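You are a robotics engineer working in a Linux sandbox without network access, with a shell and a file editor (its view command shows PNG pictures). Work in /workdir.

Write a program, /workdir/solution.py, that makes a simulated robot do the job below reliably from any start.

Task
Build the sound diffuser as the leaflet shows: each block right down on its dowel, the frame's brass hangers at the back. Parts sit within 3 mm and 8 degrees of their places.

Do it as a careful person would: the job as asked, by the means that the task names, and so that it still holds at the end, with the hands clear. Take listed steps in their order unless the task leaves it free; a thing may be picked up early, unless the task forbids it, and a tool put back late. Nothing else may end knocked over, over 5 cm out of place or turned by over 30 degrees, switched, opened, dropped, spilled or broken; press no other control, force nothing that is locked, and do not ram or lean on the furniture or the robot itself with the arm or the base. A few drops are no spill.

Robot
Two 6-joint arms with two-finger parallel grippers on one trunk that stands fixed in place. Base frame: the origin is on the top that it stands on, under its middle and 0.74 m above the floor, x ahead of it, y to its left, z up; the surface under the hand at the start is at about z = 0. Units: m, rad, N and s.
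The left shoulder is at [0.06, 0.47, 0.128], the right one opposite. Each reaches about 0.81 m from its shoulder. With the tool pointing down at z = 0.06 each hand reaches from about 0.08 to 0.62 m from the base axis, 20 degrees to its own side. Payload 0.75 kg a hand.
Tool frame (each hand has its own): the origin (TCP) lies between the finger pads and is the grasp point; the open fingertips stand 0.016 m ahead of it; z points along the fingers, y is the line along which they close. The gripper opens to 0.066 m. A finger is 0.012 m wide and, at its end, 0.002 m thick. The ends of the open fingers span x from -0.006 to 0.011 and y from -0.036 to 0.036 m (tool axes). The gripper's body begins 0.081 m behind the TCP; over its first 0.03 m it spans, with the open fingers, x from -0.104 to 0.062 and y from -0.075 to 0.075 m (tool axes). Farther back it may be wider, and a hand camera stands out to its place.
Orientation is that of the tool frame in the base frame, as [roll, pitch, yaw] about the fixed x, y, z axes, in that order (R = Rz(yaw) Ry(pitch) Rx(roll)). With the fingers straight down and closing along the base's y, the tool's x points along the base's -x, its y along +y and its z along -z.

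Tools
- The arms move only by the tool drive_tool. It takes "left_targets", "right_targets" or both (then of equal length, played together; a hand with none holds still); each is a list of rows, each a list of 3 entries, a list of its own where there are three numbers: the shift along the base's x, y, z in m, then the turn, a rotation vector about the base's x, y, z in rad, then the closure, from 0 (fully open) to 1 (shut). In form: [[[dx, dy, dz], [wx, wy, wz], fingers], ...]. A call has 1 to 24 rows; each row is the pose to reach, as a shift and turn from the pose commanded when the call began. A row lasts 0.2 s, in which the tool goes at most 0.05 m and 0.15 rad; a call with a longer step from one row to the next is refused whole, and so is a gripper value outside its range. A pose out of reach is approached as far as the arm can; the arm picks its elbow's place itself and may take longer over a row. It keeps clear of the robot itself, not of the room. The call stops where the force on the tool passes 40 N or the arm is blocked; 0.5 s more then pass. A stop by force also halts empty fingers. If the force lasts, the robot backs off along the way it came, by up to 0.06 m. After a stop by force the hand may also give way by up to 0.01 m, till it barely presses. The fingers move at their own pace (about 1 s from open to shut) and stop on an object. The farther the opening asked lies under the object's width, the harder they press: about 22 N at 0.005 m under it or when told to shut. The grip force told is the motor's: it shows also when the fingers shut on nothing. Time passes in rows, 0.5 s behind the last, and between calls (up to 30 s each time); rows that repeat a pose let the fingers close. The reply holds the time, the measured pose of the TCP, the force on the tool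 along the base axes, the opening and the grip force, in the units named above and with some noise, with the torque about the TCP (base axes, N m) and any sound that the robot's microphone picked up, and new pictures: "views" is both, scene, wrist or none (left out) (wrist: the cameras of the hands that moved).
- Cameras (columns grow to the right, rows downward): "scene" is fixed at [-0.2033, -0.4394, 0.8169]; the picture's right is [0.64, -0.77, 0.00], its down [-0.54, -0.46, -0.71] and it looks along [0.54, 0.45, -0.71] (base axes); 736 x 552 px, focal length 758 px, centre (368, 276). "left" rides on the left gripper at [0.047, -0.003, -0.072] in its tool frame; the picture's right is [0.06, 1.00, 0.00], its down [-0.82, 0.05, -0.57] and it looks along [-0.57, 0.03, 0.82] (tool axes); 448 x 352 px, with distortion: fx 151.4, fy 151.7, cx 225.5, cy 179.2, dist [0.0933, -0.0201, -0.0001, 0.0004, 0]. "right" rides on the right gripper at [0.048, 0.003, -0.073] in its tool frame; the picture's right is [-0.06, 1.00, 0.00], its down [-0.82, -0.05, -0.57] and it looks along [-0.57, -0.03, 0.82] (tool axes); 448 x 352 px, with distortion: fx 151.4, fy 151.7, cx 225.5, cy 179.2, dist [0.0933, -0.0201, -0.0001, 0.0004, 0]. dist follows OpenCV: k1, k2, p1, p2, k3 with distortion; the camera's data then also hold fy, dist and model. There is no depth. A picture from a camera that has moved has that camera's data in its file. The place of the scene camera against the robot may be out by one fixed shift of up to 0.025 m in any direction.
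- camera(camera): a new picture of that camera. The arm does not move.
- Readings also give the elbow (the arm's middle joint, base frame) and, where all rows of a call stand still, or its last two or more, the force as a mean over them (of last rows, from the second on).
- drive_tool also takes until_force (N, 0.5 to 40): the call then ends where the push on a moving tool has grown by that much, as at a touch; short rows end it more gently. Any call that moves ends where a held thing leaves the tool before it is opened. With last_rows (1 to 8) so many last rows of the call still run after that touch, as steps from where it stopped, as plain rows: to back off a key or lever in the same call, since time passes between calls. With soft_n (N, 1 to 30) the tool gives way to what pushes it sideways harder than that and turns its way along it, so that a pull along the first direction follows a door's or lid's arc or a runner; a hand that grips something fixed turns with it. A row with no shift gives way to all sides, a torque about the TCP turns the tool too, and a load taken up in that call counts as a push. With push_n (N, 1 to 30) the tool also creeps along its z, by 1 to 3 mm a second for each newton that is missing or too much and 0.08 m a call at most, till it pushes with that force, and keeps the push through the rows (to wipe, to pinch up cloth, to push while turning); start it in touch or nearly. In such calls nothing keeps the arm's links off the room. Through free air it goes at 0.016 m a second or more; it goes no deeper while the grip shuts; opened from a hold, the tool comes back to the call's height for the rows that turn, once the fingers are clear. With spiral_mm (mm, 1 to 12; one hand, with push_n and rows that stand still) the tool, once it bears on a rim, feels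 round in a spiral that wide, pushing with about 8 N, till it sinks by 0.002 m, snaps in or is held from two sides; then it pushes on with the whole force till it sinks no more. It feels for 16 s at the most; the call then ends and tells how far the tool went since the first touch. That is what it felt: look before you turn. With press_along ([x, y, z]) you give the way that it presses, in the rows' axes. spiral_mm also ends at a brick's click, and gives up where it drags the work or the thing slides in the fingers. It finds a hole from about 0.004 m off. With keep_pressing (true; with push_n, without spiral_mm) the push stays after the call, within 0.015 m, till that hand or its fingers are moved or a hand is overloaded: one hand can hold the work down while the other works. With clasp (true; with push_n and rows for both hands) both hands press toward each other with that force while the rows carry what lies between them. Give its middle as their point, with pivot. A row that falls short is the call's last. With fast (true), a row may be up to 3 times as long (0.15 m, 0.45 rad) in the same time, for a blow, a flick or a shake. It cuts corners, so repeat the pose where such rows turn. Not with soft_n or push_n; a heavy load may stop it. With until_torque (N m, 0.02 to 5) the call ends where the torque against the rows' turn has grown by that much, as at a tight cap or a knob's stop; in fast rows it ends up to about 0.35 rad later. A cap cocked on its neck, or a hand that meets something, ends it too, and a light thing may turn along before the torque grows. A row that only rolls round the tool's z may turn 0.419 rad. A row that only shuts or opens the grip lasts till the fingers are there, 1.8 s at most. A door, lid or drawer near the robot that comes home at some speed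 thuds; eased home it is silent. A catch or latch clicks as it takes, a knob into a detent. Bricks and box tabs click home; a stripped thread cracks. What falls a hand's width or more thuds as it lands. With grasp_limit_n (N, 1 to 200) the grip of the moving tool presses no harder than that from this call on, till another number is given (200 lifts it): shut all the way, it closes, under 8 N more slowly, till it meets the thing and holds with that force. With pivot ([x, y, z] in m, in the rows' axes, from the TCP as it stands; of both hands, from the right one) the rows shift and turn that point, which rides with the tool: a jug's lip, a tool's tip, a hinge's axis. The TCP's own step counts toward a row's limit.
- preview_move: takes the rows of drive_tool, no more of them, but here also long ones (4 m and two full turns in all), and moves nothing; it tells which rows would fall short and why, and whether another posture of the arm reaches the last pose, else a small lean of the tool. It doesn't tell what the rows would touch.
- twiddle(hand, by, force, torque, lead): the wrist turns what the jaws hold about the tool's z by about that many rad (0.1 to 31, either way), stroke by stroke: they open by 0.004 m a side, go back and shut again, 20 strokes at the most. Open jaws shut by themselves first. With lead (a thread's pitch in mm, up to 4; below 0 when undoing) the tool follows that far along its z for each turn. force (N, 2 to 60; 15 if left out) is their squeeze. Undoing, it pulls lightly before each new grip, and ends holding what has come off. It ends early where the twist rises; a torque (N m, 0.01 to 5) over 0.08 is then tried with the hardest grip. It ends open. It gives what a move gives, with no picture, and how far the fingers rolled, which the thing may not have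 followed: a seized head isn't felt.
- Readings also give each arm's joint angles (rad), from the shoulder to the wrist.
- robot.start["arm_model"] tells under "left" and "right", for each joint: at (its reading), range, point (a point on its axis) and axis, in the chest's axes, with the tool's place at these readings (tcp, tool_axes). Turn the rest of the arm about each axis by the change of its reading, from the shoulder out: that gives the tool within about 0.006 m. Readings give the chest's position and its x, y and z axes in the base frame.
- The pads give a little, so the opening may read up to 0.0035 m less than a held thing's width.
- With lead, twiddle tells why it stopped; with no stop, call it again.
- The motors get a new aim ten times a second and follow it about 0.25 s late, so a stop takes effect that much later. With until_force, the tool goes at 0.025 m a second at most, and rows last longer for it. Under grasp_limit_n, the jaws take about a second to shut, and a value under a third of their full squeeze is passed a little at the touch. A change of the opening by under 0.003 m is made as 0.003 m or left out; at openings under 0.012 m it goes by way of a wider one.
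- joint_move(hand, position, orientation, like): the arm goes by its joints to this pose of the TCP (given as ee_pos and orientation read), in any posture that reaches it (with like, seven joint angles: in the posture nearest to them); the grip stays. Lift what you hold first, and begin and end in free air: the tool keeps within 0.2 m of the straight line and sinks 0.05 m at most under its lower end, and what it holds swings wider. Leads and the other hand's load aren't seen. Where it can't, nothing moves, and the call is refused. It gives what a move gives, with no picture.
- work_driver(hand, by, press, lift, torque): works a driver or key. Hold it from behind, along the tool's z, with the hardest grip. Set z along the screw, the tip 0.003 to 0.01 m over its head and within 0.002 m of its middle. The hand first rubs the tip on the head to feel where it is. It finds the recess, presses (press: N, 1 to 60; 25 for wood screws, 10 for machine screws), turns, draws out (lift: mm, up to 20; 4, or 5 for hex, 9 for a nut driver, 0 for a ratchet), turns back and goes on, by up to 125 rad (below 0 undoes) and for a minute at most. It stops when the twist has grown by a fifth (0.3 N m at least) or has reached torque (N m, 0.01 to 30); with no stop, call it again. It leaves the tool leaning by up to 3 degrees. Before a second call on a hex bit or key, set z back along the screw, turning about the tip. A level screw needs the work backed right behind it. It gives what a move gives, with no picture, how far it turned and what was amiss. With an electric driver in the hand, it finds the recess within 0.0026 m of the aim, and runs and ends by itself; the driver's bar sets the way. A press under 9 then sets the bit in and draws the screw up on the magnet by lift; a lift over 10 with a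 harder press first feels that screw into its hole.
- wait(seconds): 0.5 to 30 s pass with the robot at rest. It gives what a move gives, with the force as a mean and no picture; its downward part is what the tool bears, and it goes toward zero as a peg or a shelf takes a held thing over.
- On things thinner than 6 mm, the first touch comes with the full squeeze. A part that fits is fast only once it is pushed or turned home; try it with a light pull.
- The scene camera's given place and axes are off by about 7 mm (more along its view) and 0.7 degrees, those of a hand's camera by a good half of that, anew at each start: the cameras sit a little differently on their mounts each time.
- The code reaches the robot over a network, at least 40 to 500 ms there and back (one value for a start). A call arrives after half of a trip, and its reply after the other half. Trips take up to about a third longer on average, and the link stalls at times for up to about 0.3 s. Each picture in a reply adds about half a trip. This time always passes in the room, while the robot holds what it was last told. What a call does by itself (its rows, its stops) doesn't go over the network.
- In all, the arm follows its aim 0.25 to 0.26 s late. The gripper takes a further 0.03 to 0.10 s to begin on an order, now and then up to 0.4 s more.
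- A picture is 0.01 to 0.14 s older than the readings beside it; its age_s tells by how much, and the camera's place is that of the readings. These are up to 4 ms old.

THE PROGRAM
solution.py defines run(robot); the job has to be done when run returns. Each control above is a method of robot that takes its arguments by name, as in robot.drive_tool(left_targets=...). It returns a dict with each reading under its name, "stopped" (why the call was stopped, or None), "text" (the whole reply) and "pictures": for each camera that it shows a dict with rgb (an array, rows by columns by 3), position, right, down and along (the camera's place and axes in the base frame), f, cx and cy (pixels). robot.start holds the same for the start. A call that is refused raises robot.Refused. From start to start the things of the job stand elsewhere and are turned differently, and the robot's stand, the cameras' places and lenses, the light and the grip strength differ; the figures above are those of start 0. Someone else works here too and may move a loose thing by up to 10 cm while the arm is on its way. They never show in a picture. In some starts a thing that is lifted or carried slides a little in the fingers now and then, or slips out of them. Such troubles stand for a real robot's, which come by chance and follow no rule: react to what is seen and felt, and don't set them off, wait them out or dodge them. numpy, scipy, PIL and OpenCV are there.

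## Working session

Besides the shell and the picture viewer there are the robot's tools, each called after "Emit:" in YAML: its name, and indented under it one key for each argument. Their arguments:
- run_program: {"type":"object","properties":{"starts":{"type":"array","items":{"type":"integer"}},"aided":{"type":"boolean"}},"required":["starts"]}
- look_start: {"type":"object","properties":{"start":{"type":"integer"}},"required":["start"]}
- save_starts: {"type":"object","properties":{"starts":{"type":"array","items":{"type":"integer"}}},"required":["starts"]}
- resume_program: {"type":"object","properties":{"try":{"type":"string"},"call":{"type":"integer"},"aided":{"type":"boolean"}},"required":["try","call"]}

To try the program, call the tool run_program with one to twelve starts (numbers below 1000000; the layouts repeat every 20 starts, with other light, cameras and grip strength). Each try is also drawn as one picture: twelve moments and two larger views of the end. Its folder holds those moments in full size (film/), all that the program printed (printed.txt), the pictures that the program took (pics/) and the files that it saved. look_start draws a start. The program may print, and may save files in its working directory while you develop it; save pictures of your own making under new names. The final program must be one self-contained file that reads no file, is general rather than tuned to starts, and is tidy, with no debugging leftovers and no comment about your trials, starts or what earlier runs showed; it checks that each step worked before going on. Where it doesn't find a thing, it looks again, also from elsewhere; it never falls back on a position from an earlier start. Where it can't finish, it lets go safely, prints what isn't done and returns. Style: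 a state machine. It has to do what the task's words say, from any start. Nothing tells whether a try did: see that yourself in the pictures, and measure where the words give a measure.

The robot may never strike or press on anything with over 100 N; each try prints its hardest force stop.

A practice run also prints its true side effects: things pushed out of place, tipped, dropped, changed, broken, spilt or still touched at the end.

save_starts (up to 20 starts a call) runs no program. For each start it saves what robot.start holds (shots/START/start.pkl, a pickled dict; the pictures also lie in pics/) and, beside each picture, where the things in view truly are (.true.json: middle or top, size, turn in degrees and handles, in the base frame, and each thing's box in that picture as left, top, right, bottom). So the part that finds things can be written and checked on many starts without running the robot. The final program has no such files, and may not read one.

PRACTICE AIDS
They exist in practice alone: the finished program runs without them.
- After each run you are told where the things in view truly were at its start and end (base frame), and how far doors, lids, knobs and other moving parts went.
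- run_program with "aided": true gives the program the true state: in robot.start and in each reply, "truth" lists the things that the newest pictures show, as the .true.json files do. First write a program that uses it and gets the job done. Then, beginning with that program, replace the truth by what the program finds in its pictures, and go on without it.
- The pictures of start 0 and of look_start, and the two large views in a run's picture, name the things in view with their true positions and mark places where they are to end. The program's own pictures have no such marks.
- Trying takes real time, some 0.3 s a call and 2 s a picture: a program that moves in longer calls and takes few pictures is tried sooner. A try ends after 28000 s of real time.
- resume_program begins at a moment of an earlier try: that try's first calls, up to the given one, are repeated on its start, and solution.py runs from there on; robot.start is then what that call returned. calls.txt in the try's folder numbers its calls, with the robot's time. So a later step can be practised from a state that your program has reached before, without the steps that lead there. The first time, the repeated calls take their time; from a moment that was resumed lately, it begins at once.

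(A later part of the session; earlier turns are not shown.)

```bash
cd /workdir; cat src/50_search.py; cat dev.py exp6.py
```

```text
# ---------------------------------------------------------------- searching

def upright_poses(places, z, yaws):
    """A stack of upright poses: each of the places at each of the yaws."""
    poses = np.tile(np.array([upright(0, 0, z, yaw) for yaw in yaws]), (len(places), 1, 1))
    poses[:, :2, 3] = np.repeat(places, len(yaws), axis=0)
    return poses


def grid(middle, reach, step):
    offsets = np.arange(-reach, reach + step / 2, step)
    return np.stack(np.meshgrid(offsets, offsets), -1).reshape(-1, 2) + middle[:2]


def ratings(thing, poses, picture, blur, others=()):
    """How well the picture's colours and edges agree with a thing at each of many poses (0 to 1)."""
    (points, directions, faces), (spots, normals, colours) = thing.marks()
    eye, result = picture.camera[:3, 3], np.zeros(len(poses))

    def shown(marks, pixels, inside):
        clear = cast(others, eye, marks.reshape(-1, 3))[0].reshape(inside.shape) > 1 if others else True
        return inside & clear & (picture.at(picture.covered, pixels) == 0)

    for first in range(0, len(poses), 2000):
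        index = np.arange(first, min(first + 2000, len(poses)))
        axes, places = poses[index, :3, :3].transpose(0, 2, 1), poses[index, None, :3, 3]
        local_eye = (eye - places) @ poses[index, :3, :3]
        marks = spots @ axes + places
        pixels, inside = picture.project(marks)
        facing = np.maximum(0, (unit(local_eye - spots) * normals).sum(-1) - 0.1)
        weights = facing * shown(marks, pixels, inside)
        colour = (weights * picture.at(picture.colours, pixels, colours)).sum(1) / (
            0.8 * weights.sum(1) + 0.2 * facing.sum(1) + 1e-6)
        good = colour > 0.5
        marks = points @ axes[good] + places[good]
        pixels, inside, across = picture.across(marks, directions @ axes[good])
        facing = (((local_eye[good] - points)[:, :, None] * faces).sum(-1) > 0).any(-1)
        weights = facing & shown(marks, pixels, inside)
        edge = (weights * picture.strength(pixels, across, blur)).sum(1) / (
            0.7 * weights.sum(1) + 0.3 * facing.sum(1) + 1e-6)
        result[index[good]] = colour[good] * edge
    return result


def polished(thing, start, picture, others, steps):
    """Climbs from a pose to the best rated one near it, by ever smaller random steps."""
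    random, rating = np.random.default_rng(0), 0.0
    for scale, blur in ((1.0, 1.8), (0.7, 1.5), (0.4, 1.1), (0.2, 1.0)):
        moves = np.r_[np.zeros((1, 6)), random.normal(size=(200, 6)) @ steps * scale]
        poses = np.tile(start, (len(moves), 1, 1))
        poses[:, :3, :3] = Rotation.from_rotvec(moves[:, 3:]).as_matrix() @ start[:3, :3]
        poses[:, :3, 3] += moves[:, :3]
        rated = ratings(thing, poses, picture, blur, others)
        start, rating = poses[rated.argmax()], rated.max()
    return start, rating


def on_dowels(start, picture):
    """Moves a pose of the bare frame till its dowels lie on the small light spots near them."""
    feet = np.array([cell_place(cell) + UP * 0.011 for cell in CELLS])
    firmness = np.diag(1 / spread(0.02, 0.06))
    for reach in (9, 9, 7, 5, 4, 3):
        points = carry(start, feet)
        pixels, inside = picture.project(points)
        offsets = picture.spots() - pixels[:, None]
        offsets = offsets[np.arange(len(feet)), length(offsets).argmin(1)]
        weights = inside * np.exp(-(length(offsets) / reach) ** 2)
        slopes = np.stack([picture.project(carry(nudged(start, step * 1e-5), feet))[0] - pixels
                           for step in np.eye(6)], -1) * 1e5
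        start = nudged(start, np.linalg.lstsq(np.r_[(slopes * weights[:, None, None]).reshape(-1, 6), firmness],
                                              np.r_[(offsets * weights[:, None]).ravel(), np.zeros(6)], rcond=None)[0])
    return start


def best_poses(poses, rated, count, apart, least):
    """The best rated poses that lie apart from each other."""
    rated, best = rated.copy(), []
    while len(best) < count and len(rated) and rated.max() > least:
        best.append(poses[rated.argmax()])
        rated[length(poses[:, :3, 3] - best[-1][:3, 3]) < apart] = 0
    return best


def find_fingers(model, arm, picture):
    """Finds where the camera sits on the hand from the outline of the open fingers."""
    picture.camera = arm.camera
    points, directions = finger_lines(arm)
    sideways, deep = np.arange(-0.009, 0.0091, 0.001), np.arange(-0.021, 0.0211, 0.0015)
    shifts = np.array(list(itertools.product(sideways, sideways, deep))) @ arm.mount[:3, :3].T
    pixels, _, normals = picture.across(points - (shifts @ arm.pose[:3, :3].T)[:, None], directions)
    arm.mount = nudged(arm.mount, np.r_[shifts[picture.strength(pixels, normals, 1.8).mean(1).argmax()], 0, 0, 0])
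    model.confirm(arm, picture, arm, 1.5)


def frame_sightings(frame, picture, middle, reach, yaws, others):
    """The poses near the given place at which the picture may show the frame, the best first."""
    poses = upright_poses(grid(middle, reach, 0.006), 0, yaws)
    starts = best_poses(poses, ratings(frame, poses, picture, 2.5, others), 5, 0.02, 0.05)
    steps = np.diag(spread((0.004, 0.004, 0.009), 0.04))
    found = [polished(frame, start, picture, others, steps) for start in starts]
    found = [seen for seen, rating in sorted(found, key=lambda item: -item[1])[:3] if rating > 0.25]
    return found if frame.seated else found + [on_dowels(seen, picture) for seen in found]


def hanger_votes(frame, picture):
    """How much brass the picture shows behind the frame's +y side and behind its -y side."""
    patch = np.array(list(itertools.product(np.arange(0.055, 0.095, 0.002), np.arange(0.074, 0.1, 0.002), [0.003])))
    votes = []
    for side in (1, -1):
        pixels, inside = picture.project(carry(frame.pose, np.r_[patch * (1, side, 1), patch * (-1, side, 1)]))
        votes.append((picture.at(picture.brass, pixels) * inside).mean())
    return np.array(votes)


def find_leaflet(model, picture):
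    """Finds the foot of the leaflet, which leans on its stand behind the frame, and enters it as an obstacle."""
    xs = np.arange(0.115, 0.4, 0.004) + model.frame.place[0]
    ys = np.arange(-0.4, 0.4, 0.01) + model.frame.place[1]
    pixels, inside = picture.project(np.stack([*np.meshgrid(xs, ys), np.zeros((len(ys), len(xs)))], -1))
    white = cv2.blur(picture.at(picture.paper, pixels) * inside, (5, 1)) > 0.55
    feet = np.c_[xs[white.argmax(1)], ys][white.any(1)]
    best = feet[:0]
    for a, b in itertools.combinations(feet[::3], 2):
        slope = (b[0] - a[0]) / (b[1] - a[1])
        near = feet[abs(feet[:, 0] - a[0] - slope * (feet[:, 1] - a[1])) < 0.008]
        best = near if len(near) > len(best) and abs(slope) < 0.5 else best
    if len(best) >= 12:
        line, middle = np.polyfit(best[:, 1], best[:, 0], 1), (best[0, 1] + best[-1, 1]) / 2
        half = max(0.21, 0.42 - (best[-1, 1] - best[0, 1]) / 2)
        foot = upright(np.polyval(line, middle), middle, 0, -np.arctan(line[0])) @ pose(turn((0, 30 * DEG, 0)))
        model.fixtures.append(Fixture(foot @ pose(None, (0.045, 0, 0)), box(0.05, half, 0, 0.3)))
    return len(best) >= 12


def overlapping(block, at, others):
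    """Whether a block at this pose would stand in another thing."""
    points = carry(at, np.array([(x, y, block.length * z) for x in (-0.014, 0, 0.014) for y in (-0.014, 0, 0.014)
                                 for z in (0.2, 0.5, 0.8)]))
    return any(distance(points, other.pose, other.boxes) < 0 for other in others)


def standing_sightings(kind, picture, middle, reach, others):
    """The poses near the given place at which the picture may show an upright block, with ratings."""
    block, places = Block(kind), grid(middle, reach, 0.005)
    tops = np.c_[places, np.full(len(places), TRAY_Z + block.length)]
    pixels, keep = picture.project(tops)
    keep &= (picture.at(picture.colours, pixels, kind) > 0.5) & (picture.at(picture.covered, pixels) == 0)
    keep &= cast(others, picture.camera[:3, 3], tops)[0] > 1
    poses = upright_poses(places[keep], TRAY_Z, np.arange(6) * 15 * DEG)
    starts = best_poses(poses, ratings(block, poses, picture, 1.8, others), 8, 0.02, 0.2)
    steps = np.diag(spread((0.003, 0.003, 0.002), (0, 0, 0.1)))
    return [(*polished(block, start, picture, others, steps), kind) for start in starts]


def find_frame(model, arm, picture, yaws):
    """Looks for the frame round where it should be, or ahead of the camera. Gives whether it is found."""
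    frame, saved, best = model.frame, model.saved(), (0.72, None)
    new = frame.local is None
    middle = arm.camera[:3, 3] + (0.06, 0, 0) if new else frame.place
    others = [block for block in model.things[1:] if block.parent is not frame]
    for seen in frame_sightings(frame, picture, middle, 0.13, yaws, others):
        if new:
            model.put(frame, None, upright(*seen[:2, 3], 0, yaw_of(seen)), spread((0, 0, 2e-4), (1e-4, 1e-4, 0)))
        if new or arm.registered:
            model.loosen(frame, spread((0.1, 0.1, 0), (0, 0, 1)))
        model.sight(arm, frame, seen)
        best = max(best, (model.confirm(arm, picture, frame, 2.5), model.saved()), key=lambda item: item[0])
        model.restore(saved)
        model.aim(arm, picture)
    if best[1]:
        model.restore(best[1])
        arm.registered = True
    return best[1] is not None


def find_near(model, arm, picture, thing, leeway):
    """Looks for a thing that has shifted a little; the leeway is in its parent's axes. Gives whether it has found
    a pose that fits plainly better than the present one."""
    saved = model.saved()
    model.aim(arm, picture)
    others = [other for other in model.things if thing not in (other, other.parent)]
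    axes = np.eye(3) if thing.parent is None else thing.parent.pose[:3, :3]
    seen = polished(thing, thing.pose, picture, others, thing.steps(leeway) @ np.kron(np.eye(2), axes.T))[0]
    model.loosen(thing, 2 * leeway)
    model.sight(arm, thing, seen)
    found = model.confirm(arm, picture, thing, 2.5) > max(SURE, (thing.match or 0) + 0.06)
    if not found:
        model.restore(saved)
    return found


def find_standing(model, arm, picture, middle, reach):
    """Looks for the lost blocks as upright ones, the plainest first. Gives the blocks that it found."""
    found = []
    for least in (0.6, 0.45, 0.35):
        model.aim(arm, picture)
        kinds = {block.kind for block in model.lost}
        others = model.things + model.fixtures
        sightings = [each for kind in kinds for each in standing_sightings(kind, picture, middle, reach, others)]
        for seen, rating, kind in sorted(sightings, key=lambda item: -item[1]):
            block = next((block for block in model.lost if block.kind == kind), None)
            if rating < least or block is None or overlapping(block, seen, model.things + model.fixtures):
                continue
            saved = model.saved()
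            model.put(block, None, upright(*seen[:2, 3], TRAY_Z, yaw_of(seen)),
                      spread((0.03, 0.03, 0.0015), (0.002, 0.002, 0.1)))
            model.sight(arm, block, seen)
            if model.confirm(arm, picture, block, 2.0) > 0.68:
                found.append(block)
            else:
                model.restore(saved)
    return found


def flat_turns():
    """The rotations of a block that stands or lies flat."""
    return ([turn(UP * yaw * DEG) for yaw in range(0, 90, 15)]
            + [turn(UP * yaw * DEG) @ turn((0, np.pi / 2, 0)) for yaw in range(0, 180, 12)])


def tilted_turns():
    """The rotations of a block that leans on something."""
    return [turn(UP * yaw) @ turn((0, tilt * DEG, 0)) @ turn(UP * (roll * DEG - yaw * (tilt < 30)))
            for tilt, count in ((18, 6), (36, 12), (54, 16), (72, 18), (90, 18))
            for yaw in np.arange(count) * 2 * np.pi / count for roll in (0, 22.5, 45, 67.5)
            if tilt < 90 or roll and yaw < np.pi]


def resting_poses(block, room, middle, reach):
    """Poses of a block that has come to rest near a place: flat ones all over, tilted ones near other things."""
    step, rim = 0.005, 12
    count = round(reach / step) + rim
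    places = grid(middle, count * step, step).reshape(2 * count + 1, -1, 2)
    relief = np.maximum(room.heights(places.reshape(-1, 2)), TRAY_Z / 2).reshape(places.shape[:2])
    near = np.ones((2 * round(block.length / 2 / step) + 5,) * 2)
    uneven = cv2.dilate(relief, near) - cv2.erode(relief, near) > 0.008
    rows, columns = np.mgrid[rim:len(places) - rim, rim:len(places) - rim].reshape(2, -1)
    core = np.array([HALF, HALF, block.length / 2]) - 0.004
    skin = lattice(*[(-half, half, round(half / 0.004) + 1) for half in core])
    skin, poses = skin[(abs(skin) > core - 1e-6).any(1)], []
    for rotations, keep in ((flat_turns(), slice(None)), (tilted_turns(), uneven[rows, columns])):
        row, column = rows[keep], columns[keep]
        for rotation in rotations:
            points = skin @ rotation.T
            x, y = np.round(points[:, :2] / step).astype(int).T
            z = (relief[row[:, None] + y, column[:, None] + x] - points[:, 2]).max(1, initial=0) + 0.004
            poses.append(np.tile(pose(rotation), (len(z), 1, 1)))
            poses[-1][:, :3, 3] = np.c_[places[row, column], z] - rotation[:, 2] * block.length / 2
    return np.concatenate(poses)


def fallen_sightings(model, picture, kind, middle, reach):
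    """The poses near the given place at which the picture may show a block in any position, the best first."""
    block, others, eye = Block(kind), model.things + model.fixtures, picture.camera[:3, 3]
    poses = resting_poses(block, Room(model), middle, reach)
    for share in (0.5, 0.15, 0.85):
        points = poses[:, :3, 3] + poses[:, :3, 2] * block.length * share
        pixels, keep = picture.project(points)
        keep &= picture.at(picture.colours, pixels, kind) > 0.5
        if share == 0.5:
            keep &= picture.at(picture.covered, pixels) == 0
            owners = cast(others, eye, points[keep])[1]
            keep[keep] = np.array([other.colour != kind for other in others] + [True])[owners]
        poses = poses[keep]
    poses = poses[np.argsort(-ratings(block, poses, picture, 2.2))[:3000]]
    rated, starts = ratings(block, poses, picture, 2.2, others), []
    for _ in range(10):
        if rated.max(initial=0) > 0.2:
            starts.append(poses[rated.argmax()])
            ends = [poses[:, :3, 3] + poses[:, :3, 2] * block.length * share for share in (0, 1)]
            rated[sum(length(end - end[rated.argmax()]) for end in ends) < 0.02] = 0
    found = []
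    for seen in starts:
        for size in (1.0, 0.5):
            seen, rating = polished(block, seen, picture, others, size * np.diag(spread(0.003, 0.08)))
        if not overlapping(block, seen, others):
            found.append((seen, rating))
    return sorted(found, key=lambda item: -item[1])


def suspects(model, picture, kind):
    """The places at which a picture from above may show a lost block of a kind, the likeliest first."""
    places = []
    for seen, rating in fallen_sightings(model, picture, kind, picture.camera[:3, 3] + (0.06, 0, 0), 0.15):
        place = carry(seen, UP * LENGTHS[kind] / 2)
        if rating > 0.4 and all(length(place - other) > 0.035 for other in places):
            places.append(place)
    return places[:3]


def find_fallen(model, arm, picture, block, place):
    """Looks for a lost block in any position close to a place. Gives whether it is found."""
    saved, best = model.saved(), (0.68, None)
    model.aim(arm, picture)
    for seen, _ in fallen_sightings(model, picture, block.kind, place, 0.035)[:5]:
        model.put(block, None, seen, spread(0.005, 0.08))
        best = max(best, (model.confirm(arm, picture, block, 2.5), model.saved()), key=lambda item: item[0])
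        model.restore(saved)
    if best[1]:
        model.restore(best[1])
    return best[1] is not None


def shows_hole(model, picture, end):
    """Whether the picture shows a hole in the end of a block at this pose; None if that end doesn't show."""
    eye, angles = picture.camera[:3, 3], np.arange(12) * np.pi / 6
    circle = np.c_[np.cos(angles), np.sin(angles), 0 * angles]
    middles = lattice((-0.002, 0.002, 3), (-0.002, 0.002, 3), (0, 0, 1))
    points = carry(end, middles[:, None] + np.r_[circle * 0.0015, circle * 0.0075]).reshape(-1, 3)
    pixels, shown = picture.project(points)
    shown &= (cast(model.things, eye, points)[0] > 0.99) & (picture.at(picture.covered, pixels) == 0)
    slant = unit(eye - end[:3, 3]) @ -end[:3, 2]
    if not shown.all() or slant * 2 * DOWEL_RADIUS * picture.focal[0] / length(eye - end[:3, 3]) < 3:
        return None
    light = picture.at(picture.rgb, pixels).sum(1).reshape(len(middles), 2, -1)
    return (light[:, 0].mean(1) < 0.75 * np.percentile(light[:, 1], 25, axis=1)).any()


# ================================================================ development only
import pickle, time, os, sys, traceback, copy
np.set_printoptions(suppress=True, linewidth=200, precision=2)
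LOGF = open('log.txt', 'w')
def note(*a): print(*a, file=LOGF, flush=True)
def mm(g): return '[%s|%s]' % (' '.join('%.1f' % x for x in g[:3] * 1e3), ' '.join('%.1f' % x for x in g[3:] / DEG))
def draw(pic, found, sc=2, text=''):
    im = cv2.resize(np.clip(255 * (pic.rgb[:, :, ::-1] / 255) ** .75, 0, 255).astype(np.uint8), None, fx=sc, fy=sc, interpolation=cv2.INTER_CUBIC)
    for e in found:
        ok = (e.strengths * (abs(e.offsets) < 1)).max(1) > .25
        for u, o in zip(e.pixels, ok): cv2.circle(im, tuple(int(round((a + .5) * sc - .5)) for a in u), 1, (0, 255, 0) if o else (0, 0, 255), -1)
        u = e.pixels.mean(0) * sc; cv2.putText(im, '%d' % (100 * e.match()), (int(u[0]) - 10, int(u[1])), 0, .45, (255, 255, 255), 1)
    cv2.putText(im, text, (im.shape[1] - 60, im.shape[0] - 8), 0, .6, (0, 255, 255), 1)
    return im
def dump_state(job):
    import io
    def enc(o, memo):
        if isinstance(o, (Thing, Arm, Model, Ground)):
            if id(o) in memo: return memo[id(o)]
            r = memo[id(o)] = {'__cls__': type(o).__name__}
            r.update({k: enc(v, memo) for k, v in vars(o).items() if k not in ('edges', 'dowel')}); return r
        if isinstance(o, list): return [enc(x, memo) for x in o]
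        if isinstance(o, dict): return {k: enc(v, memo) for k, v in o.items()}
        return o
    return enc({k: v for k, v in vars(job).items() if k not in ('robot', 'picture', 'limit')}, {})
def load_state(job, data):
    def dec(o, memo):
        if isinstance(o, dict) and '__cls__' in o:
            if id(o) in memo: return memo[id(o)]
            c = globals()[o['__cls__']]
            r = memo[id(o)] = Block(o['kind']) if c is Block else c() if c in (Frame, Ground) else c.__new__(c)
            vars(r).update({k: dec(v, memo) for k, v in o.items() if k != '__cls__' and (k != 'boxes' or c is Fixture)}); return r
        if isinstance(o, list): return [dec(x, memo) for x in o]
        if isinstance(o, dict): return {k: dec(v, memo) for k, v in o.items()}
        return o
    vars(job).update(dec(data, {}))
class Tap:
    def __init__(s, robot, replay=(), base=0):
        s.robot, s.calls, s.replay, s.base = robot, [], list(replay), base
        s.start = s.replay.pop(0) if s.replay else robot.start
        s.last = s.start; s.Refused = getattr(robot, 'Refused', KeyError)
    def __getattr__(s, name):
        def call(**k):
            r = s.replay.pop(0)[2] if s.replay else getattr(s.robot, name)(**k)
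            s.calls.append((name, k, r)); s.last = r
            return r
        return call
class Dev(Job):
    limit = 99
    save = True
    def n(s): return len(s.robot.calls) + s.robot.base
    def take_in(s, reply):
        super().take_in(reply)
        if s.stopped: note('   STOPPED', s.n(), s.stopped)
        t = reply.get('text', '')
        if 'sound' in t or 'heard' in t: note('   SOUND', s.n(), [l for l in t.split('\n') if 'sound' in l or 'heard' in l])
    def follow(s, paths, *a, **k):
        try: super().follow(paths, *a, **k)
        finally:
            if paths:
                arm, end = s.arm, paths[-1][-1]
                note('   %d t%.0f %s at %s err %s F %s op %.1f%s' % (s.n(), s.robot.last['time_s'], arm.name[0], (arm.pose[:3, 3] * 1e3).round().astype(int), mm(gap(arm.pose, arm.true_chain(end)[0])), arm.force, arm.opening * 1e3, '' if k.get('free', True) else ' C'))
    def watch(s):
        arm = s.arm; cam = arm.camera; b = s.load; before = b.local if b else None; fr = s.frame.pose
        f = super().watch()
        g = gap(arm.camera, cam)
        lab = lambda t: 'g' if t is arm else 'F' if t is s.frame else ('*' if t is s.block else '') + ('SMLX' if t.parent is s.frame else 'smlx')[t.kind]
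        note('   %d WATCH cam %s fr %s %s %s' % (s.n(), mm(g), (gap(s.frame.pose, fr)[:2] * 1e3).round(1), '%.0f' % (100 * (s.frame.match or 0)), ' '.join('%s%d' % (lab(e.thing), 100 * e.match()) for e in f)), 'held ' + mm(gap(b.local, before)) if b else '')
        s.sample(f)
        if s.save: cv2.imwrite('o_%03d.jpg' % s.n(), draw(s.picture, f, 2, str(s.n())), [1, 80])
        return f
    def examine(s, block, place):
        note('   EXAMINE', NAMES[block.kind], (place * 1e3).round()); super().examine(block, place)
        if block.local is not None:
            b, s.block = s.block, block; note('   FOUND', (block.middle * 1e3).round(), 'axis', block.pose[:3, 2]); s.truth(); s.block = b
    def read_hole(s, block):
        r = super().read_hole(block); note('      hole', NAMES[block.kind], [shows_hole(s.model, s.picture, e) for e in (block.pose, block.flipped(block.pose))], r); return r
    def sample(s, found):
        pic = s.picture; eye = pic.camera[:3, 3]; raw = cv2.GaussianBlur(pic.rgb, (0, 0), 1) + 4
        for e in found:
            if isinstance(e.thing, Block) and e.match() > .5:
                pts, nrm, _ = e.thing.marks()[1]; pts = carry(e.thing.pose, pts); nrm = nrm @ e.thing.pose[:3, :3].T
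                px, ok = pic.project(pts); ok &= (pic.at(pic.covered, px) == 0) & (cast(s.model.things, eye, pts)[0] > .99) & ((unit(eye - pts) * nrm).sum(1) * .008 * 151 / length(eye - pts) > 2.5)
                r = np.log(pic.at(raw, px[ok]) / s.arm.table)
                COLS.append(np.c_[np.full(ok.sum(), e.thing.kind), nrm[ok, 2], r[:, 0] - r[:, 1], r[:, 2] - r[:, 1], np.exp(r[:, 1]), pic.at(pic.colours, px[ok], e.thing.kind)])
    def misfit(s, *a):
        g = super().misfit(*a); note('      misfit', mm(g), 'aim', np.round(np.array(a) * 1e3, 1)); return g
    def truth(s):
        T = s.robot.last.get('truth') or []
        fr = [t for t in T if 'frame' in t['name']]
        if not fr or s.block is None or s.block.local is None: return
        off = carry(s.frame.pose, np.array([0, .0129, 0])) - fr[0]['centre']; off[2] = 0
        c = [t for t in T if t['name'] == NAMES[s.block.kind] + ' block']
        if c:
            t = min(c, key=lambda t: length(s.block.middle - off - t['centre']))
            note('   truth', t['centre'], 'yaw', t['yaw'], 'tilt', t['tilt'], 'est-true', ((s.block.middle - off - t['centre']) * 1e3).round(1), 'frame', fr[0]['centre'], fr[0]['yaw'])
def traced(name):
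    def state(s):
        note('== %s call %d t %.0f real %.0f cpu %.0f' % (name, s.n(), s.robot.last['time_s'], time.time() - T0, time.process_time()))
        if s.save and name in ('choose', 'recover', 'search', 'bring'): pickle.dump((name, dump_state(s)), open('ck_%03d_%s.pkl' % (s.n(), name), 'wb'))
        if name == 'choose' and len(s.frame.seated) >= s.limit: return s.finish
        try:
            nxt = getattr(Job, name)(s)
        except Setback as e:
            note('   SETBACK', name, e); raise
        except Exception:
            note(traceback.format_exc()); raise
        if name == 'choose' and nxt.__name__ == 'approach':
            note('   plan', s.arm.name, NAMES[s.block.kind], (s.block.place * 1e3).round(), '->', s.cell or (s.spot[:3, 3] * 1e3).round(), 'lean %.0f' % ((np.pi - tilt_of(s.held)) / DEG), 'tip %.1f' % (1e3 * (s.block.length - carry(inverse(s.held), np.array([.01, 0, .0175]))[2])))
        elif name in ('survey', 'search'):
            note('   lost', len(s.model.lost), 'frame', s.frame.place * 1e3, yaw_of(s.frame.pose) / DEG, 'fixtures', [f.place * 1e3 for f in s.model.fixtures[3:]])
        elif name in ('grasp', 'press', 'release'): s.truth()
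        if name == 'press':
            note('   HOME', s.arm.name[0], s.block.kind, s.cell, 'tool-axes', (s.arm.pose[:3, :3].T @ gap(s.block.pose, s.goal())[:3] * 1e3).round(1), mm(gap(s.block.pose, s.goal())))
        if name == 'release' and s.cell:
            g = gap(s.block.pose, s.cell_pose(s.cell)); g[3:] = np.r_[np.cross(UP, s.block.pose[:3, 2])[:2], wrapped(yaw_of(s.block.pose) - yaw_of(s.frame.pose), np.pi / 2)]
            note('   SEATED', s.cell, mm(g))
        return nxt
    state.__name__ = name
    setattr(Dev, name, state)
for name in 'survey search choose approach grasp bring insert press set_down release recover inspect turn_frame lower_frame stow let_go finish'.split():
    if hasattr(Job, name): traced(name)
T0 = time.time(); COLS = []
RESUME = None
LIMIT = 99
JOB = Dev
def resume(tap, path):
    name, data = pickle.load(open(path, 'rb'))
    job = JOB.__new__(JOB); job.fruitless = job.fumbles = 0; job.inspected = False; job.robot = tap; job.picture = None; load_state(job, data)
    tap.base = int(os.path.basename(path).split('_')[1])
    def once():
        del job.survey
        return getattr(job, name)
    job.survey = once
    return job
def run(robot):
    tap = Tap(robot); job = resume(tap, RESUME) if RESUME else JOB(tap); job.limit = LIMIT
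    try:
        job.run()
    except Exception:
        note(traceback.format_exc()); print(traceback.format_exc()[-600:])
    finally:
        pickle.dump([tap.start] + tap.calls, open('calls.pkl', 'wb'))
        if COLS: np.save('cols.npy', np.vstack(COLS))
        print('seated', len(job.frame.seated), 'calls', len(tap.calls))

# drops blocks on their way
class Exp(Dev):
    rnd = None; dropped = (); drop = False; share = 0.7; late = 0.3
    def bring(s):
        if s.rnd is None: s.rnd = np.random.default_rng(SEED + 1 + int(s.frame.place[0] * 1e4))
        k = len(s.frame.seated)
        if k not in s.dropped and s.cell:
            s.dropped += (k,); s.drop = s.rnd.random() < s.share
        return Dev.bring(s)
    def send(s, commands, look=False):
        if not s.drop: return super().send(commands, look)
        s.drop = False; arm = s.arm
        n = len(commands); k = s.rnd.integers(n // 2, n) if s.rnd.random() < s.late else s.rnd.integers(2, min(n, 6))
        rows = [arm.command]
        for c in commands[:k + 3]:
            st = gap(c, rows[-1]); p = int(max(length(st[:3]) / 0.048, length(st[3:]) / 0.145)) + 1
            rows += [nudged(rows[-1], st * (i + 1) / p) for i in range(p)]
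        rows = rows[1:25]; steps = [gap(r, arm.command) for r in rows]
        s.take_in(s.robot.drive_tool(**{arm.name + '_targets': [[st[:3].tolist(), st[3:].tolist(), 1.0 if i < len(steps) - 4 else 0.0] for i, st in enumerate(steps)]}))
        arm.command = nudged(arm.command, steps[-1]); arm.closure = 0.0
        note('   DROP', NAMES[s.block.kind], k, n, (arm.pose[:3, 3] * 1e3).round())
        raise Setback('dropped')
    def read_hole(s, block):
        return super().read_hole(block)
JOB = Exp
SEED = 0
```

```bash
cd /workdir; cat src/40_filter.py src/60_room.py
```

```text
# ---------------------------------------------------------------- the filter

SLACK = spread(0.0011, 0.2 * DEG)
SURE = 0.62                     # a thing is where it is thought to be if that share of its edges shows


def agreement(found):
    """The share of all these edges' points that the picture shows. Very few points count for less."""
    counts = np.array([len(edges.rows) for edges in found])
    return counts @ [edges.match() for edges in found] / max(counts.sum(), 20)


class Model:
    """All that is known of the arms and the things, with one covariance of its errors."""

    def __init__(self, arms):
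        self.arms = arms
        self.frame = Frame()
        self.blocks = [Block(kind) for row in LEAFLET for kind in row]
        self.fixtures = [Fixture(pose(), box(0.05, 0.05, 0, 0.12), box(0.03, 0.03, 0, 0.3))] + [
            Fixture(upright(*arm.shoulder[:2], 0, 0), box(0.1, 0.1, 0, 0.02), box(0.055, 0.055, 0, 0.17))
            for arm in arms]
        self.covariance = np.zeros((0, 0))
        for thing in [self.frame] + self.blocks:
            thing.slot = self.new_slot(np.zeros(6))
        for arm in arms:
            view = arm.mount[:3, 2]
            arm.slots = self.new_slot([0.025] * 6 + [0.02] * 3), self.new_slot(SLACK), self.new_slot(
                spread(0.003, 0.4 * DEG))
            shift = arm.slots[2][:3]
            self.covariance[np.ix_(shift, shift)] += np.outer(view, view) * 0.007 ** 2

    @property
    def things(self):
        """The things whose place is known."""
        return [thing for thing in [self.frame] + self.blocks if thing.local is not None]

    @property
    def lost(self):
        return [block for block in self.blocks if block.local is None]

    @property
    def loose(self):
        """The blocks that are known to be neither in the frame nor in a hand."""
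        return [block for block in self.blocks if block.local is not None and block.parent is None]

    def new_slot(self, deviations):
        count = len(self.covariance)
        self.covariance = np.pad(self.covariance, (0, len(deviations)))
        slot = np.arange(count, len(self.covariance))
        self.covariance[slot, slot] = np.square(deviations)
        return slot

    def put(self, thing, parent, local, deviations):
        """Enters a thing at a pose in its parent's axes, and forgets what was known of it."""
        self.covariance[thing.slot] = 0
        self.covariance[:, thing.slot] = 0
        self.covariance[thing.slot, thing.slot] = np.square(deviations)
        thing.parent, thing.local = parent, local

    def seat(self, block, cell, at):
        """Enters a block as sitting in a cell of the frame, at a pose in base axes."""
        self.put(block, self.frame, inverse(self.frame.pose) @ at, spread(0.001, 1 * DEG))
        self.frame.seated[cell] = block

    def lose(self, block):
        self.put(block, None, None, np.zeros(6))
        self.frame.seated = {cell: other for cell, other in self.frame.seated.items() if other is not block}

    def loosen(self, thing, deviations):
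        steps = thing.steps(deviations)
        self.covariance[np.ix_(thing.slot, thing.slot)] += steps.T @ steps

    def read(self, reply):
        """Takes the arms' new readings. The slack fades with the way that an arm has gone."""
        for arm in self.arms:
            before = arm.pose
            arm.read(reply)
            way = gap(arm.pose, before)
            kept = np.exp(-length(way[:3]) / 0.25 - length(way[3:]) / 2.0)
            slot = arm.slots[1]
            arm.slack = arm.slack * kept
            self.covariance[slot] *= kept
            self.covariance[:, slot] *= kept
            self.covariance[slot, slot] += (1 - kept ** 2) * SLACK ** 2
            arm.refresh()

    def motion(self, item):
        """Maps a change of the filter's numbers to the step of an arm's tool or of a thing."""
        matrix = np.zeros((6, len(self.covariance)))
        if isinstance(item, Arm):
            about = twist_map(np.eye(3), item.pose[:3, 3])
            matrix[:, item.slots[0]] = about @ item.true_chain(item.joints)[1] @ item.loads(item.joints)
            matrix[:, item.slots[1]] = about
        elif item.parent is None:
            matrix[:, item.slot] = twist_map(np.eye(3), item.place)
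        else:
            matrix = self.motion(item.parent)
            matrix[:, item.slot] = twist_map(item.parent.pose[:3, :3], item.place)
        return matrix

    def saved(self):
        return ([(arm.errors, arm.slack, arm.mount) for arm in self.arms],
                [(thing.parent, thing.local) for thing in [self.frame] + self.blocks], self.covariance.copy())

    def restore(self, saved, change=None):
        """Sets all estimates to saved ones, plus a change of the filter's numbers."""
        if change is None:
            change = np.zeros(len(self.covariance))
        for arm, (errors, slack, mount) in zip(self.arms, saved[0]):
            arm.errors, arm.slack = errors + change[arm.slots[0]], slack + change[arm.slots[1]]
            arm.mount = nudged(mount, change[arm.slots[2]])
            arm.refresh()
        for thing, (parent, local) in zip([self.frame] + self.blocks, saved[1]):
            thing.parent, thing.local = parent, None if local is None else nudged(local, change[thing.slot])
        self.covariance = saved[2].copy()

    def aim(self, arm, picture):
        """Gives the picture its camera's pose and marks what the hand hides."""
        picture.camera = arm.camera
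        picture.covered[:] = 0
        picture.covered[-45:] = 1
        for outline in finger_outlines(arm.opening, np.vstack([FINGER[0] + (0, 0.05, 0), FINGER])):
            picture.cover(carry(arm.pose, outline))

    def seeing(self, arm):
        """Like motion, for the arm's camera."""
        matrix = self.motion(arm)
        matrix[:, arm.slots[2]] = twist_map(arm.pose[:3, :3], arm.camera[:3, 3])
        return matrix

    def sight(self, arm, thing, seen):
        """Takes in that a search has seen a thing at a pose, as the camera's present place would have it."""
        corners = np.array(list(itertools.product(*zip(*thing.boxes[0]))))
        rays = unit(carry(inverse(arm.camera) @ seen, corners))
        saved, change = self.saved(), np.zeros(len(self.covariance))
        for _ in range(4):
            points = carry(thing.pose, corners)
            offsets = points - arm.camera[:3, 3]
            rows = np.vstack([(np.eye(3) - np.outer(unit(offset), unit(offset))) / length(offset)
                              @ np.c_[np.eye(3), np.cross(np.eye(3), point).T]
                              for offset, point in zip(offsets, points)]) @ (self.motion(thing) - self.seeing(arm))
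            gains = [np.linalg.solve(rows @ self.covariance @ rows.T + noise ** 2 * np.eye(len(rows)),
                                     rows @ self.covariance).T for noise in (0.004, 0.025)]
            change = gains[0] @ ((rays @ arm.camera[:3, :3].T - unit(offsets)).ravel() + rows @ change)
            self.restore(saved, change)
        self.covariance = self.covariance - gains[1] @ rows @ self.covariance

    def edges(self, arm, picture, subjects):
        """The edges that the picture should show of the subjects: things, or the arm for its fingers."""
        self.aim(arm, picture)
        things, found, seeing = self.things, [], self.seeing(arm)
        for subject in subjects:
            if subject is arm:
                parts = finger_edges(arm, picture)
            else:
                parts = plain_edges(subject, things, picture, subject.parent is arm)
            if subject is self.frame:
                more = dowel_edges(subject, things, picture)
                parts = [np.concatenate(pair, axis) for pair, axis in zip(zip(parts, more), (0, 0, 0, 1))]
            if len(parts[0]) >= 8:
                edges = Edges(subject, picture, *parts)
                edges.motion = self.motion(subject) - seeing
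                rows = edges.rows @ edges.motion
                edges.doubt = np.sqrt(((rows @ self.covariance) * rows).sum(1))
                found.append(edges)
        return found

    def fit(self, arm, picture, subjects, widest=6.0):
        """Moves the estimates till the subjects' edges lie on the picture's. The search across the edges
        narrows from their uncertainty to under a pixel. Gives the edges and the new covariance."""
        saved, count = self.saved(), len(self.covariance)
        change, gain = np.zeros(count), np.eye(count)
        for narrowing in ((1.3, 1.0, 0.75), (0.55, 0.4, 0.3), (0.2, 0.1, 0.0)):
            found, drawn = self.edges(arm, picture, subjects), change
            for edges in found:
                edges.doubt = np.minimum(edges.doubt, widest)
                edges.measure(picture, 2.5 + 2.5 * narrowing[0] * edges.doubt.max())
            for share in narrowing:
                information, pull = np.zeros((count, count)), np.zeros(count)
                for edges in found:
                    expected = edges.rows @ (edges.motion @ (change - drawn))
                    width = np.hypot(0.6, share * edges.doubt)
                    offsets, sure = edges.nearest(expected, width)
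                    weighted = edges.rows.T * (sure / (0.8 * width) ** 2)
                    own = weighted @ edges.rows
                    about = twist_map(np.eye(3), edges.middle)
                    damping = np.linalg.inv(np.eye(6) + own @ about * spread(0.00012, 0.08 * DEG) ** 2 @ about.T)
                    information += edges.motion.T @ damping @ own @ edges.motion
                    pull += edges.motion.T @ damping @ weighted @ (offsets - expected)
                gain = np.linalg.inv(np.eye(count) + self.covariance @ information)
                change = gain @ self.covariance @ (information @ change + pull)
            self.restore(saved, change)
        found = self.edges(arm, picture, subjects)
        for edges in found:
            edges.measure(picture, 2)
        covariance = gain @ self.covariance
        return found, (covariance + covariance.T) / 2

    def confirm(self, arm, picture, thing, widest):
        """Fits one thing alone, with all that sits in it. Gives the share of its edges that the picture shows."""
        parts = list(self.frame.seated.values()) if thing is self.frame else []
        found, self.covariance = self.fit(arm, picture, [thing] + parts, widest)
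        return agreement(found)

    def watch(self, arm, picture):
        """Takes in a picture. Things that it does not show where they should be are left as they were."""
        subjects = [thing for thing in self.things if thing.parent in (None, self.frame, arm)]
        if arm.opening > 0.045 and not any(thing.parent is arm for thing in subjects):
            subjects.append(arm)
        tries, saved = [], self.saved()
        for looseness in (0, 3):
            self.restore(saved)
            self.covariance[arm.slots[1], arm.slots[1]] += (looseness * SLACK) ** 2
            before = self.saved()
            found, covariance = self.fit(arm, picture, subjects)
            share = agreement([edges for edges in found if arm not in (edges.thing, edges.thing.parent)])
            tries.append((share - 0.03 * looseness, before, self.saved(), found, covariance))
            if share > 0.7:
                break
        _, before, after, found, covariance = max(tries, key=lambda each: each[0])
        self.restore(after)
        framed = [edges for edges in found if self.frame in (edges.thing, edges.thing.parent)]
        amiss = [edges for edges in found if edges.match() < 0.45 or edges in framed and agreement(framed) < 0.55]
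        if amiss:
            self.restore(before)
            found, covariance = self.fit(arm, picture, [edges.thing for edges in found if edges not in amiss])
        self.covariance = covariance
        for thing in self.things:
            thing.match = None
        for edges in found + amiss:
            if edges.thing is not arm and len(edges.rows) >= 12:
                edges.thing.match = edges.match()
        self.frame.match = agreement(framed) if sum(len(edges.rows) for edges in framed) >= 40 else None
        return found + amiss


# ---------------------------------------------------------------- planning

WIDE, LOOSE = 0.048, 0.045              # the least opening to take a block, and that to let it go
HOVER = 0.022                           # the room under a block or the fingertips before they go down
# Points on the gripper's body, the camera and the wrist, in tool axes.
PALM = np.vstack([lattice((-0.104, 0.062, 9), (-0.075, 0.075, 8), (-0.111, -0.081, 2)),
                  carry(pose(turn((0, -35 * DEG, 0)), (0.047, 0, -0.072)),
                        lattice((-0.023, 0.023, 4), (-0.023, 0.023, 4), (-0.025, 0.003, 2))),
                  lattice((-0.04, 0.04, 3), (-0.04, 0.04, 3), (-0.24, -0.15, 3))])


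def hand_points(opening):
    """Points on the outside of a hand in tool axes: the wedges of the fingers, then the rest."""
    fingers = np.vstack([
        lattice((-0.006 - 0.37 * back, 0.011 + 0.2 * back, 3), (opening / 2, opening / 2 + 0.003 + 0.42 * back, 2),
                (0.0175 - back, 0.0175 - back, 1))
        for back in (0, 0.005, 0.01, 0.016, 0.023, 0.03, 0.04, 0.052, 0.066, 0.08, 0.095)])
    return np.vstack([fingers, fingers * (1, -1, 1), PALM])


def block_points(block, held):
    """Points on a held block in tool axes."""
    return carry(held, lattice((-HALF, HALF, 4), (-HALF, HALF, 4), (0, block.length, 5)))


def grip(lean, height):
    """A block's pose in tool axes when the hand leans so against it and the pads touch it at that height."""
    axes = pointing(0, lean * DEG)
    return inverse(pose(axes, UP * height - axes @ PAD))


def top_grips(block):
    """The grips that can put a block on a dowel, each with a cost. Deep ones are the cheapest."""
    grips = []
    for lean, depth in itertools.product((0, 8, 15, 22, 30), (0.027, 0.0195, 0.016)):
        tip = min(pointing(0, lean * DEG)[2] @ ((x, 0, 0.0175) - PAD) for x in (-0.002, 0.01))
        if depth < block.length - 0.009:
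            grips.append((abs(lean - 15) * 0.05 + (0.027 - depth) * 150, grip(lean, block.length - depth - tip)))
    return grips


def turning_grips(block):
    """Grips from all round, to turn a block over. Those near its middle are the cheapest."""
    aside = max(0.0, block.length / 2 - 0.02)
    grips = [(abs(shift) * 20, pose(None, (0, 0, 0.004)) @ grip(lean, block.length / 2 + shift))
             for lean in range(-180, 180, 10) for shift in {-aside, 0.0, aside}]
    return [(cost, held) for cost, held in grips if distance(PALM, held, block.boxes) > 0.01]


def quarter_turns(at):
    """The four poses in which a block fills the same place."""
    return [at @ upright(0, 0, 0, k * np.pi / 2) for k in range(4)]


def backed(tool, height):
    """The tool drawn back upwards, but square to the line along which the fingers close."""
    return pose(None, unit(UP - tool[:3, 1] * tool[2, 1]) * height) @ tool


class Room:
    """The obstacles as they stand now, apart from the things left out."""

    def __init__(self, model, *left_out):
        self.things = [Fixture(thing.pose, *thing.boxes) for thing in model.things + model.fixtures
                       if thing not in left_out and not isinstance(thing.parent, Arm)]
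        if model.frame.local is not None and model.frame not in left_out:
            low, high = box(DOWEL_RADIUS, DOWEL_RADIUS, 0, DOWEL)
            self.things.append(Fixture(model.frame.pose, *[(cell_place(cell) + low, cell_place(cell) + high)
                                                           for cell in CELLS]))
        self.radii = np.array([length(abs(np.array(thing.boxes)).max(1)).max() for thing in self.things])
        self.places = np.array([thing.place for thing in self.things])

    def clearance(self, points, tools, least=0.04, table=True):
        """The least room (up to the given one) round points in tool axes with the tool at each of the poses."""
        for tool in tools:
            moved = carry(tool, points)
            least = min(least, moved[:, 2].min()) if table else least
            for number in np.flatnonzero(length(self.places - tool[:3, 3]) < self.radii + 0.2):
                near = length(moved - self.places[number]) < self.radii[number] + max(least, 0)
                if near.any():
                    least = min(least, distance(moved[near], self.things[number].pose, self.things[number].boxes))
        return least

    def heights(self, places):
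        """How high the obstacles stand at these places of the table."""
        sky = np.r_[places.mean(0), 100.0]
        return (1 - np.minimum(cast(self.things, sky, np.c_[places, np.zeros(len(places))])[0], 1)) * sky[2]

    def headroom(self, points, tool, margin):
        """How far the tool has to rise for the points to be above all that lies near them."""
        for rise in np.arange(0, 0.2, 0.005):
            if self.clearance(points, [raised(tool, rise)]) >= margin:
                return rise
        return 0.2

    def route(self, arm, goal, points, margin=0.02):
        """Paths of postures from the arm's pose to the goal: straight up, across, and straight down."""
        end, best = arm.posture(goal), (-1.0, None)
        if end is None:
            return None
        rises = (0, 0.02, 0.04, 0.06, 0.085, 0.11, 0.14)
        ups, downs = ([arm.line(raised(tool, rise), joints) for rise in rises]
                      for tool, joints in ((arm.pose, arm.joints), (goal, end)))
        ups, downs = ([path for path in paths if path is not None] or [joints[None]]
                      for paths, joints in ((ups, arm.joints), (downs, end)))
        for up, down in sorted(itertools.product(ups, downs), key=lambda both: len(both[0]) + len(both[1])):
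            for tuck in (0, 0.25):
                shares = np.linspace(0, 1, int(abs(down[-1] - up[-1]).max() / 0.06) + 3)[:, None]
                swing = up[-1] + shares * (down[-1] - up[-1]) + np.sin(shares * np.pi) * tuck * np.array(
                    [0, -1, 0.3, 0, 0.7, 0])
                if max(map(arm.elbow_out, swing)) > max(arm.bound, arm.elbow_out(swing[0])) + 0.01:
                    continue
                room = self.clearance(points, [arm.true_chain(joints)[0] for joints in swing])
                if room > best[0]:
                    best = room, [path for path in (up, swing, down[::-1]) if abs(path[-1] - path[0]).max() > 1e-3]
                if room >= margin:
                    return best[1]
        return best[1] if best[0] > 0.004 else None


def access(arm, room, block, at, held, opening, spare=0.0):
    """The cheapest quarter turn in which the arm gets down to a block's pose, and its cost. A plan asks for
    some reach and room to spare."""
    best = None, np.inf
    for quarter, turned in enumerate(quarter_turns(at)):
        tool = turned @ inverse(held)
        if tool[2, 2] > -0.45 + 10 * spare or abs(tool[2, 1]) > 0.75 or arm.stretch(tool) > REACH - spare:
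            continue
        clear = room.clearance(hand_points(opening), [backed(tool, rise) for rise in (0, 0.02, 0.05)])
        lowest = carry(tool, PALM)[:, 2].min()
        if clear < 0.001 + 0.35 * spare or lowest < 0.005 + 1.8 * spare:
            continue
        top = raised(tool, max(0.055, room.headroom(block_points(block, held), tool, HOVER)) + spare)
        joints = arm.posture(top)
        if joints is None or arm.stretch(top) > REACH - spare or arm.line(tool, joints) is None:
            continue
        cost = (max(0, 0.01 - clear) * 200 + max(0, arm.stretch(top) - 0.54) * 40 + max(0, 0.75 + tool[2, 2]) * 8
                + max(0, 0.03 - lowest) * 80 + abs(joints[3]) * 0.5 + abs(joints[5]) * 0.3)
        best = min(best, (quarter, cost), key=lambda item: item[1])
    return best


def usable(arm, room, block, at, grips, opening):
    """Those of the grips with which the arm gets down to a block's pose, with that cost added, cheapest first."""
    grips = [(cost + access(arm, room, block, at, held, opening, 0.005)[1], held) for cost, held in grips]
    return sorted([each for each in grips if each[0] < np.inf], key=lambda each: each[0])


def transfers(arm, room, block, start, goal, grips):
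    """Those of the grips with which the arm takes the block from one pose to another, cheapest first."""
    if max(length(at[:3, 3] - arm.shoulder) for at in (start, goal)) > REACH + WRIST:
        return []
    return usable(arm, room, block, start, usable(arm, room, block, goal, grips, LOOSE), WIDE)


def resting_places(block, spots):
    """The poses in which a block may be stood at free spots, and those in which it may be laid there."""
    standing = [spot @ upright(0, 0, 0, yaw) for spot in spots for yaw in (0, np.pi / 4)]
    flat = pose(turn((0, np.pi / 2, 0)), (-block.length / 2, 0, HALF))
    return standing, [spot @ upright(0, 0, 0, k * np.pi / 2) @ flat for spot in standing[:6] for k in range(4)]


def frame_ways(frame):
    """Ways for the tool to lift the frame by its two middle dowels, turn it square with its hangers at the
    back and put it down. Each is a list of poses; those that move it least come first."""
    start, angle = frame.pose, wrapped(-np.pi / 2 - yaw_of(frame.pose))
    for nearer, spin, side in itertools.product((0, 0.02, 0.04), (angle, angle - np.sign(angle) * 2 * np.pi), (1, -1)):
        axes = pointing(side * np.pi / 2, 0)
        tool = pose(axes, UP * (FLOOR_Z + 0.0125) - axes @ PAD)
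        lifted = [upright(start[0, 3] - nearer, start[1, 3], 0.03, yaw_of(start) + spin * share)
                  for share in np.linspace(0, 1, 9)]
        yield [at @ tool for at in [start, raised(start, 0.03)] + lifted]


def passes(frame, cell):
    """The heights at which a block meets something on its way down to a cell. With each comes the offset from
    the dowel that leaves the most room there, and that the taller neighbours allow."""
    offsets, rooms = grid(np.zeros(2), 0.0018, 0.0003), []
    for other, block in frame.seated.items():
        step = np.array([other[1] - cell[1], cell[0] - other[0]])
        if abs(step).max() == 1:
            rooms.append((block.length, np.where(step, PITCH - 2 * HALF - offsets * step, -1).max(1)))
    result = []
    for height in sorted({top for top, _ in rooms}, reverse=True):
        ahead = np.min([room for top, room in rooms if top == height], axis=0)
        squeeze = sum(np.minimum(room + 0.0002, 0) for top, room in rooms if top > height)
        result.append((height, offsets[(np.minimum(ahead, 0.0026) + 3 * squeeze - 0.2 * length(offsets)).argmax()]))
    return result + [(DOWEL, np.zeros(2))]


class Ground:
    """Where a block may be stood: where pictures have shown the bare table, and where blocks stood at first."""

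    def __init__(self):
        self.points = lattice((0.05, 0.6, 56), (-0.8, 0.8, 161), (0, 0, 1)).reshape(56, 161, 3)
        self.bare = np.zeros((56, 161), np.uint8)
        self.stands = []

    def watch(self, picture):
        pixels, shown = picture.project(self.points)
        shown &= (picture.at(picture.covered, pixels) == 0) & (length(self.points - picture.camera[:3, 3]) < 0.45)
        self.bare[shown] = picture.at(picture.table, pixels)[shown] > 0.5

    def extent(self, side):
        """How far the table has been seen to go to one side."""
        return (self.points[0, self.bare.sum(0) >= 5, 1] * side).max(initial=0)

    def spots(self, room, arms):
        """Free places that lie apart from each other. Those with more room and nearer the arms come first."""
        free = cv2.blur(self.bare.astype(np.float32), (9, 9), borderType=cv2.BORDER_CONSTANT) > 0.96
        places = np.vstack([self.points[::2, ::2][free[::2, ::2]]] + self.stands)
        rooms = np.array([room.clearance(UP[None] * 0.02, [pose(None, place)], 0.09, False) for place in places])
        ways = np.max([abs(length(places - arm.shoulder) - 0.38) for arm in arms], axis=0)
        rated = np.where(rooms > 0.045, 1 + 2 * rooms - ways, 0)
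        return best_poses(np.array([pose(None, place) for place in places]), rated, 8, 0.05, 0)
```

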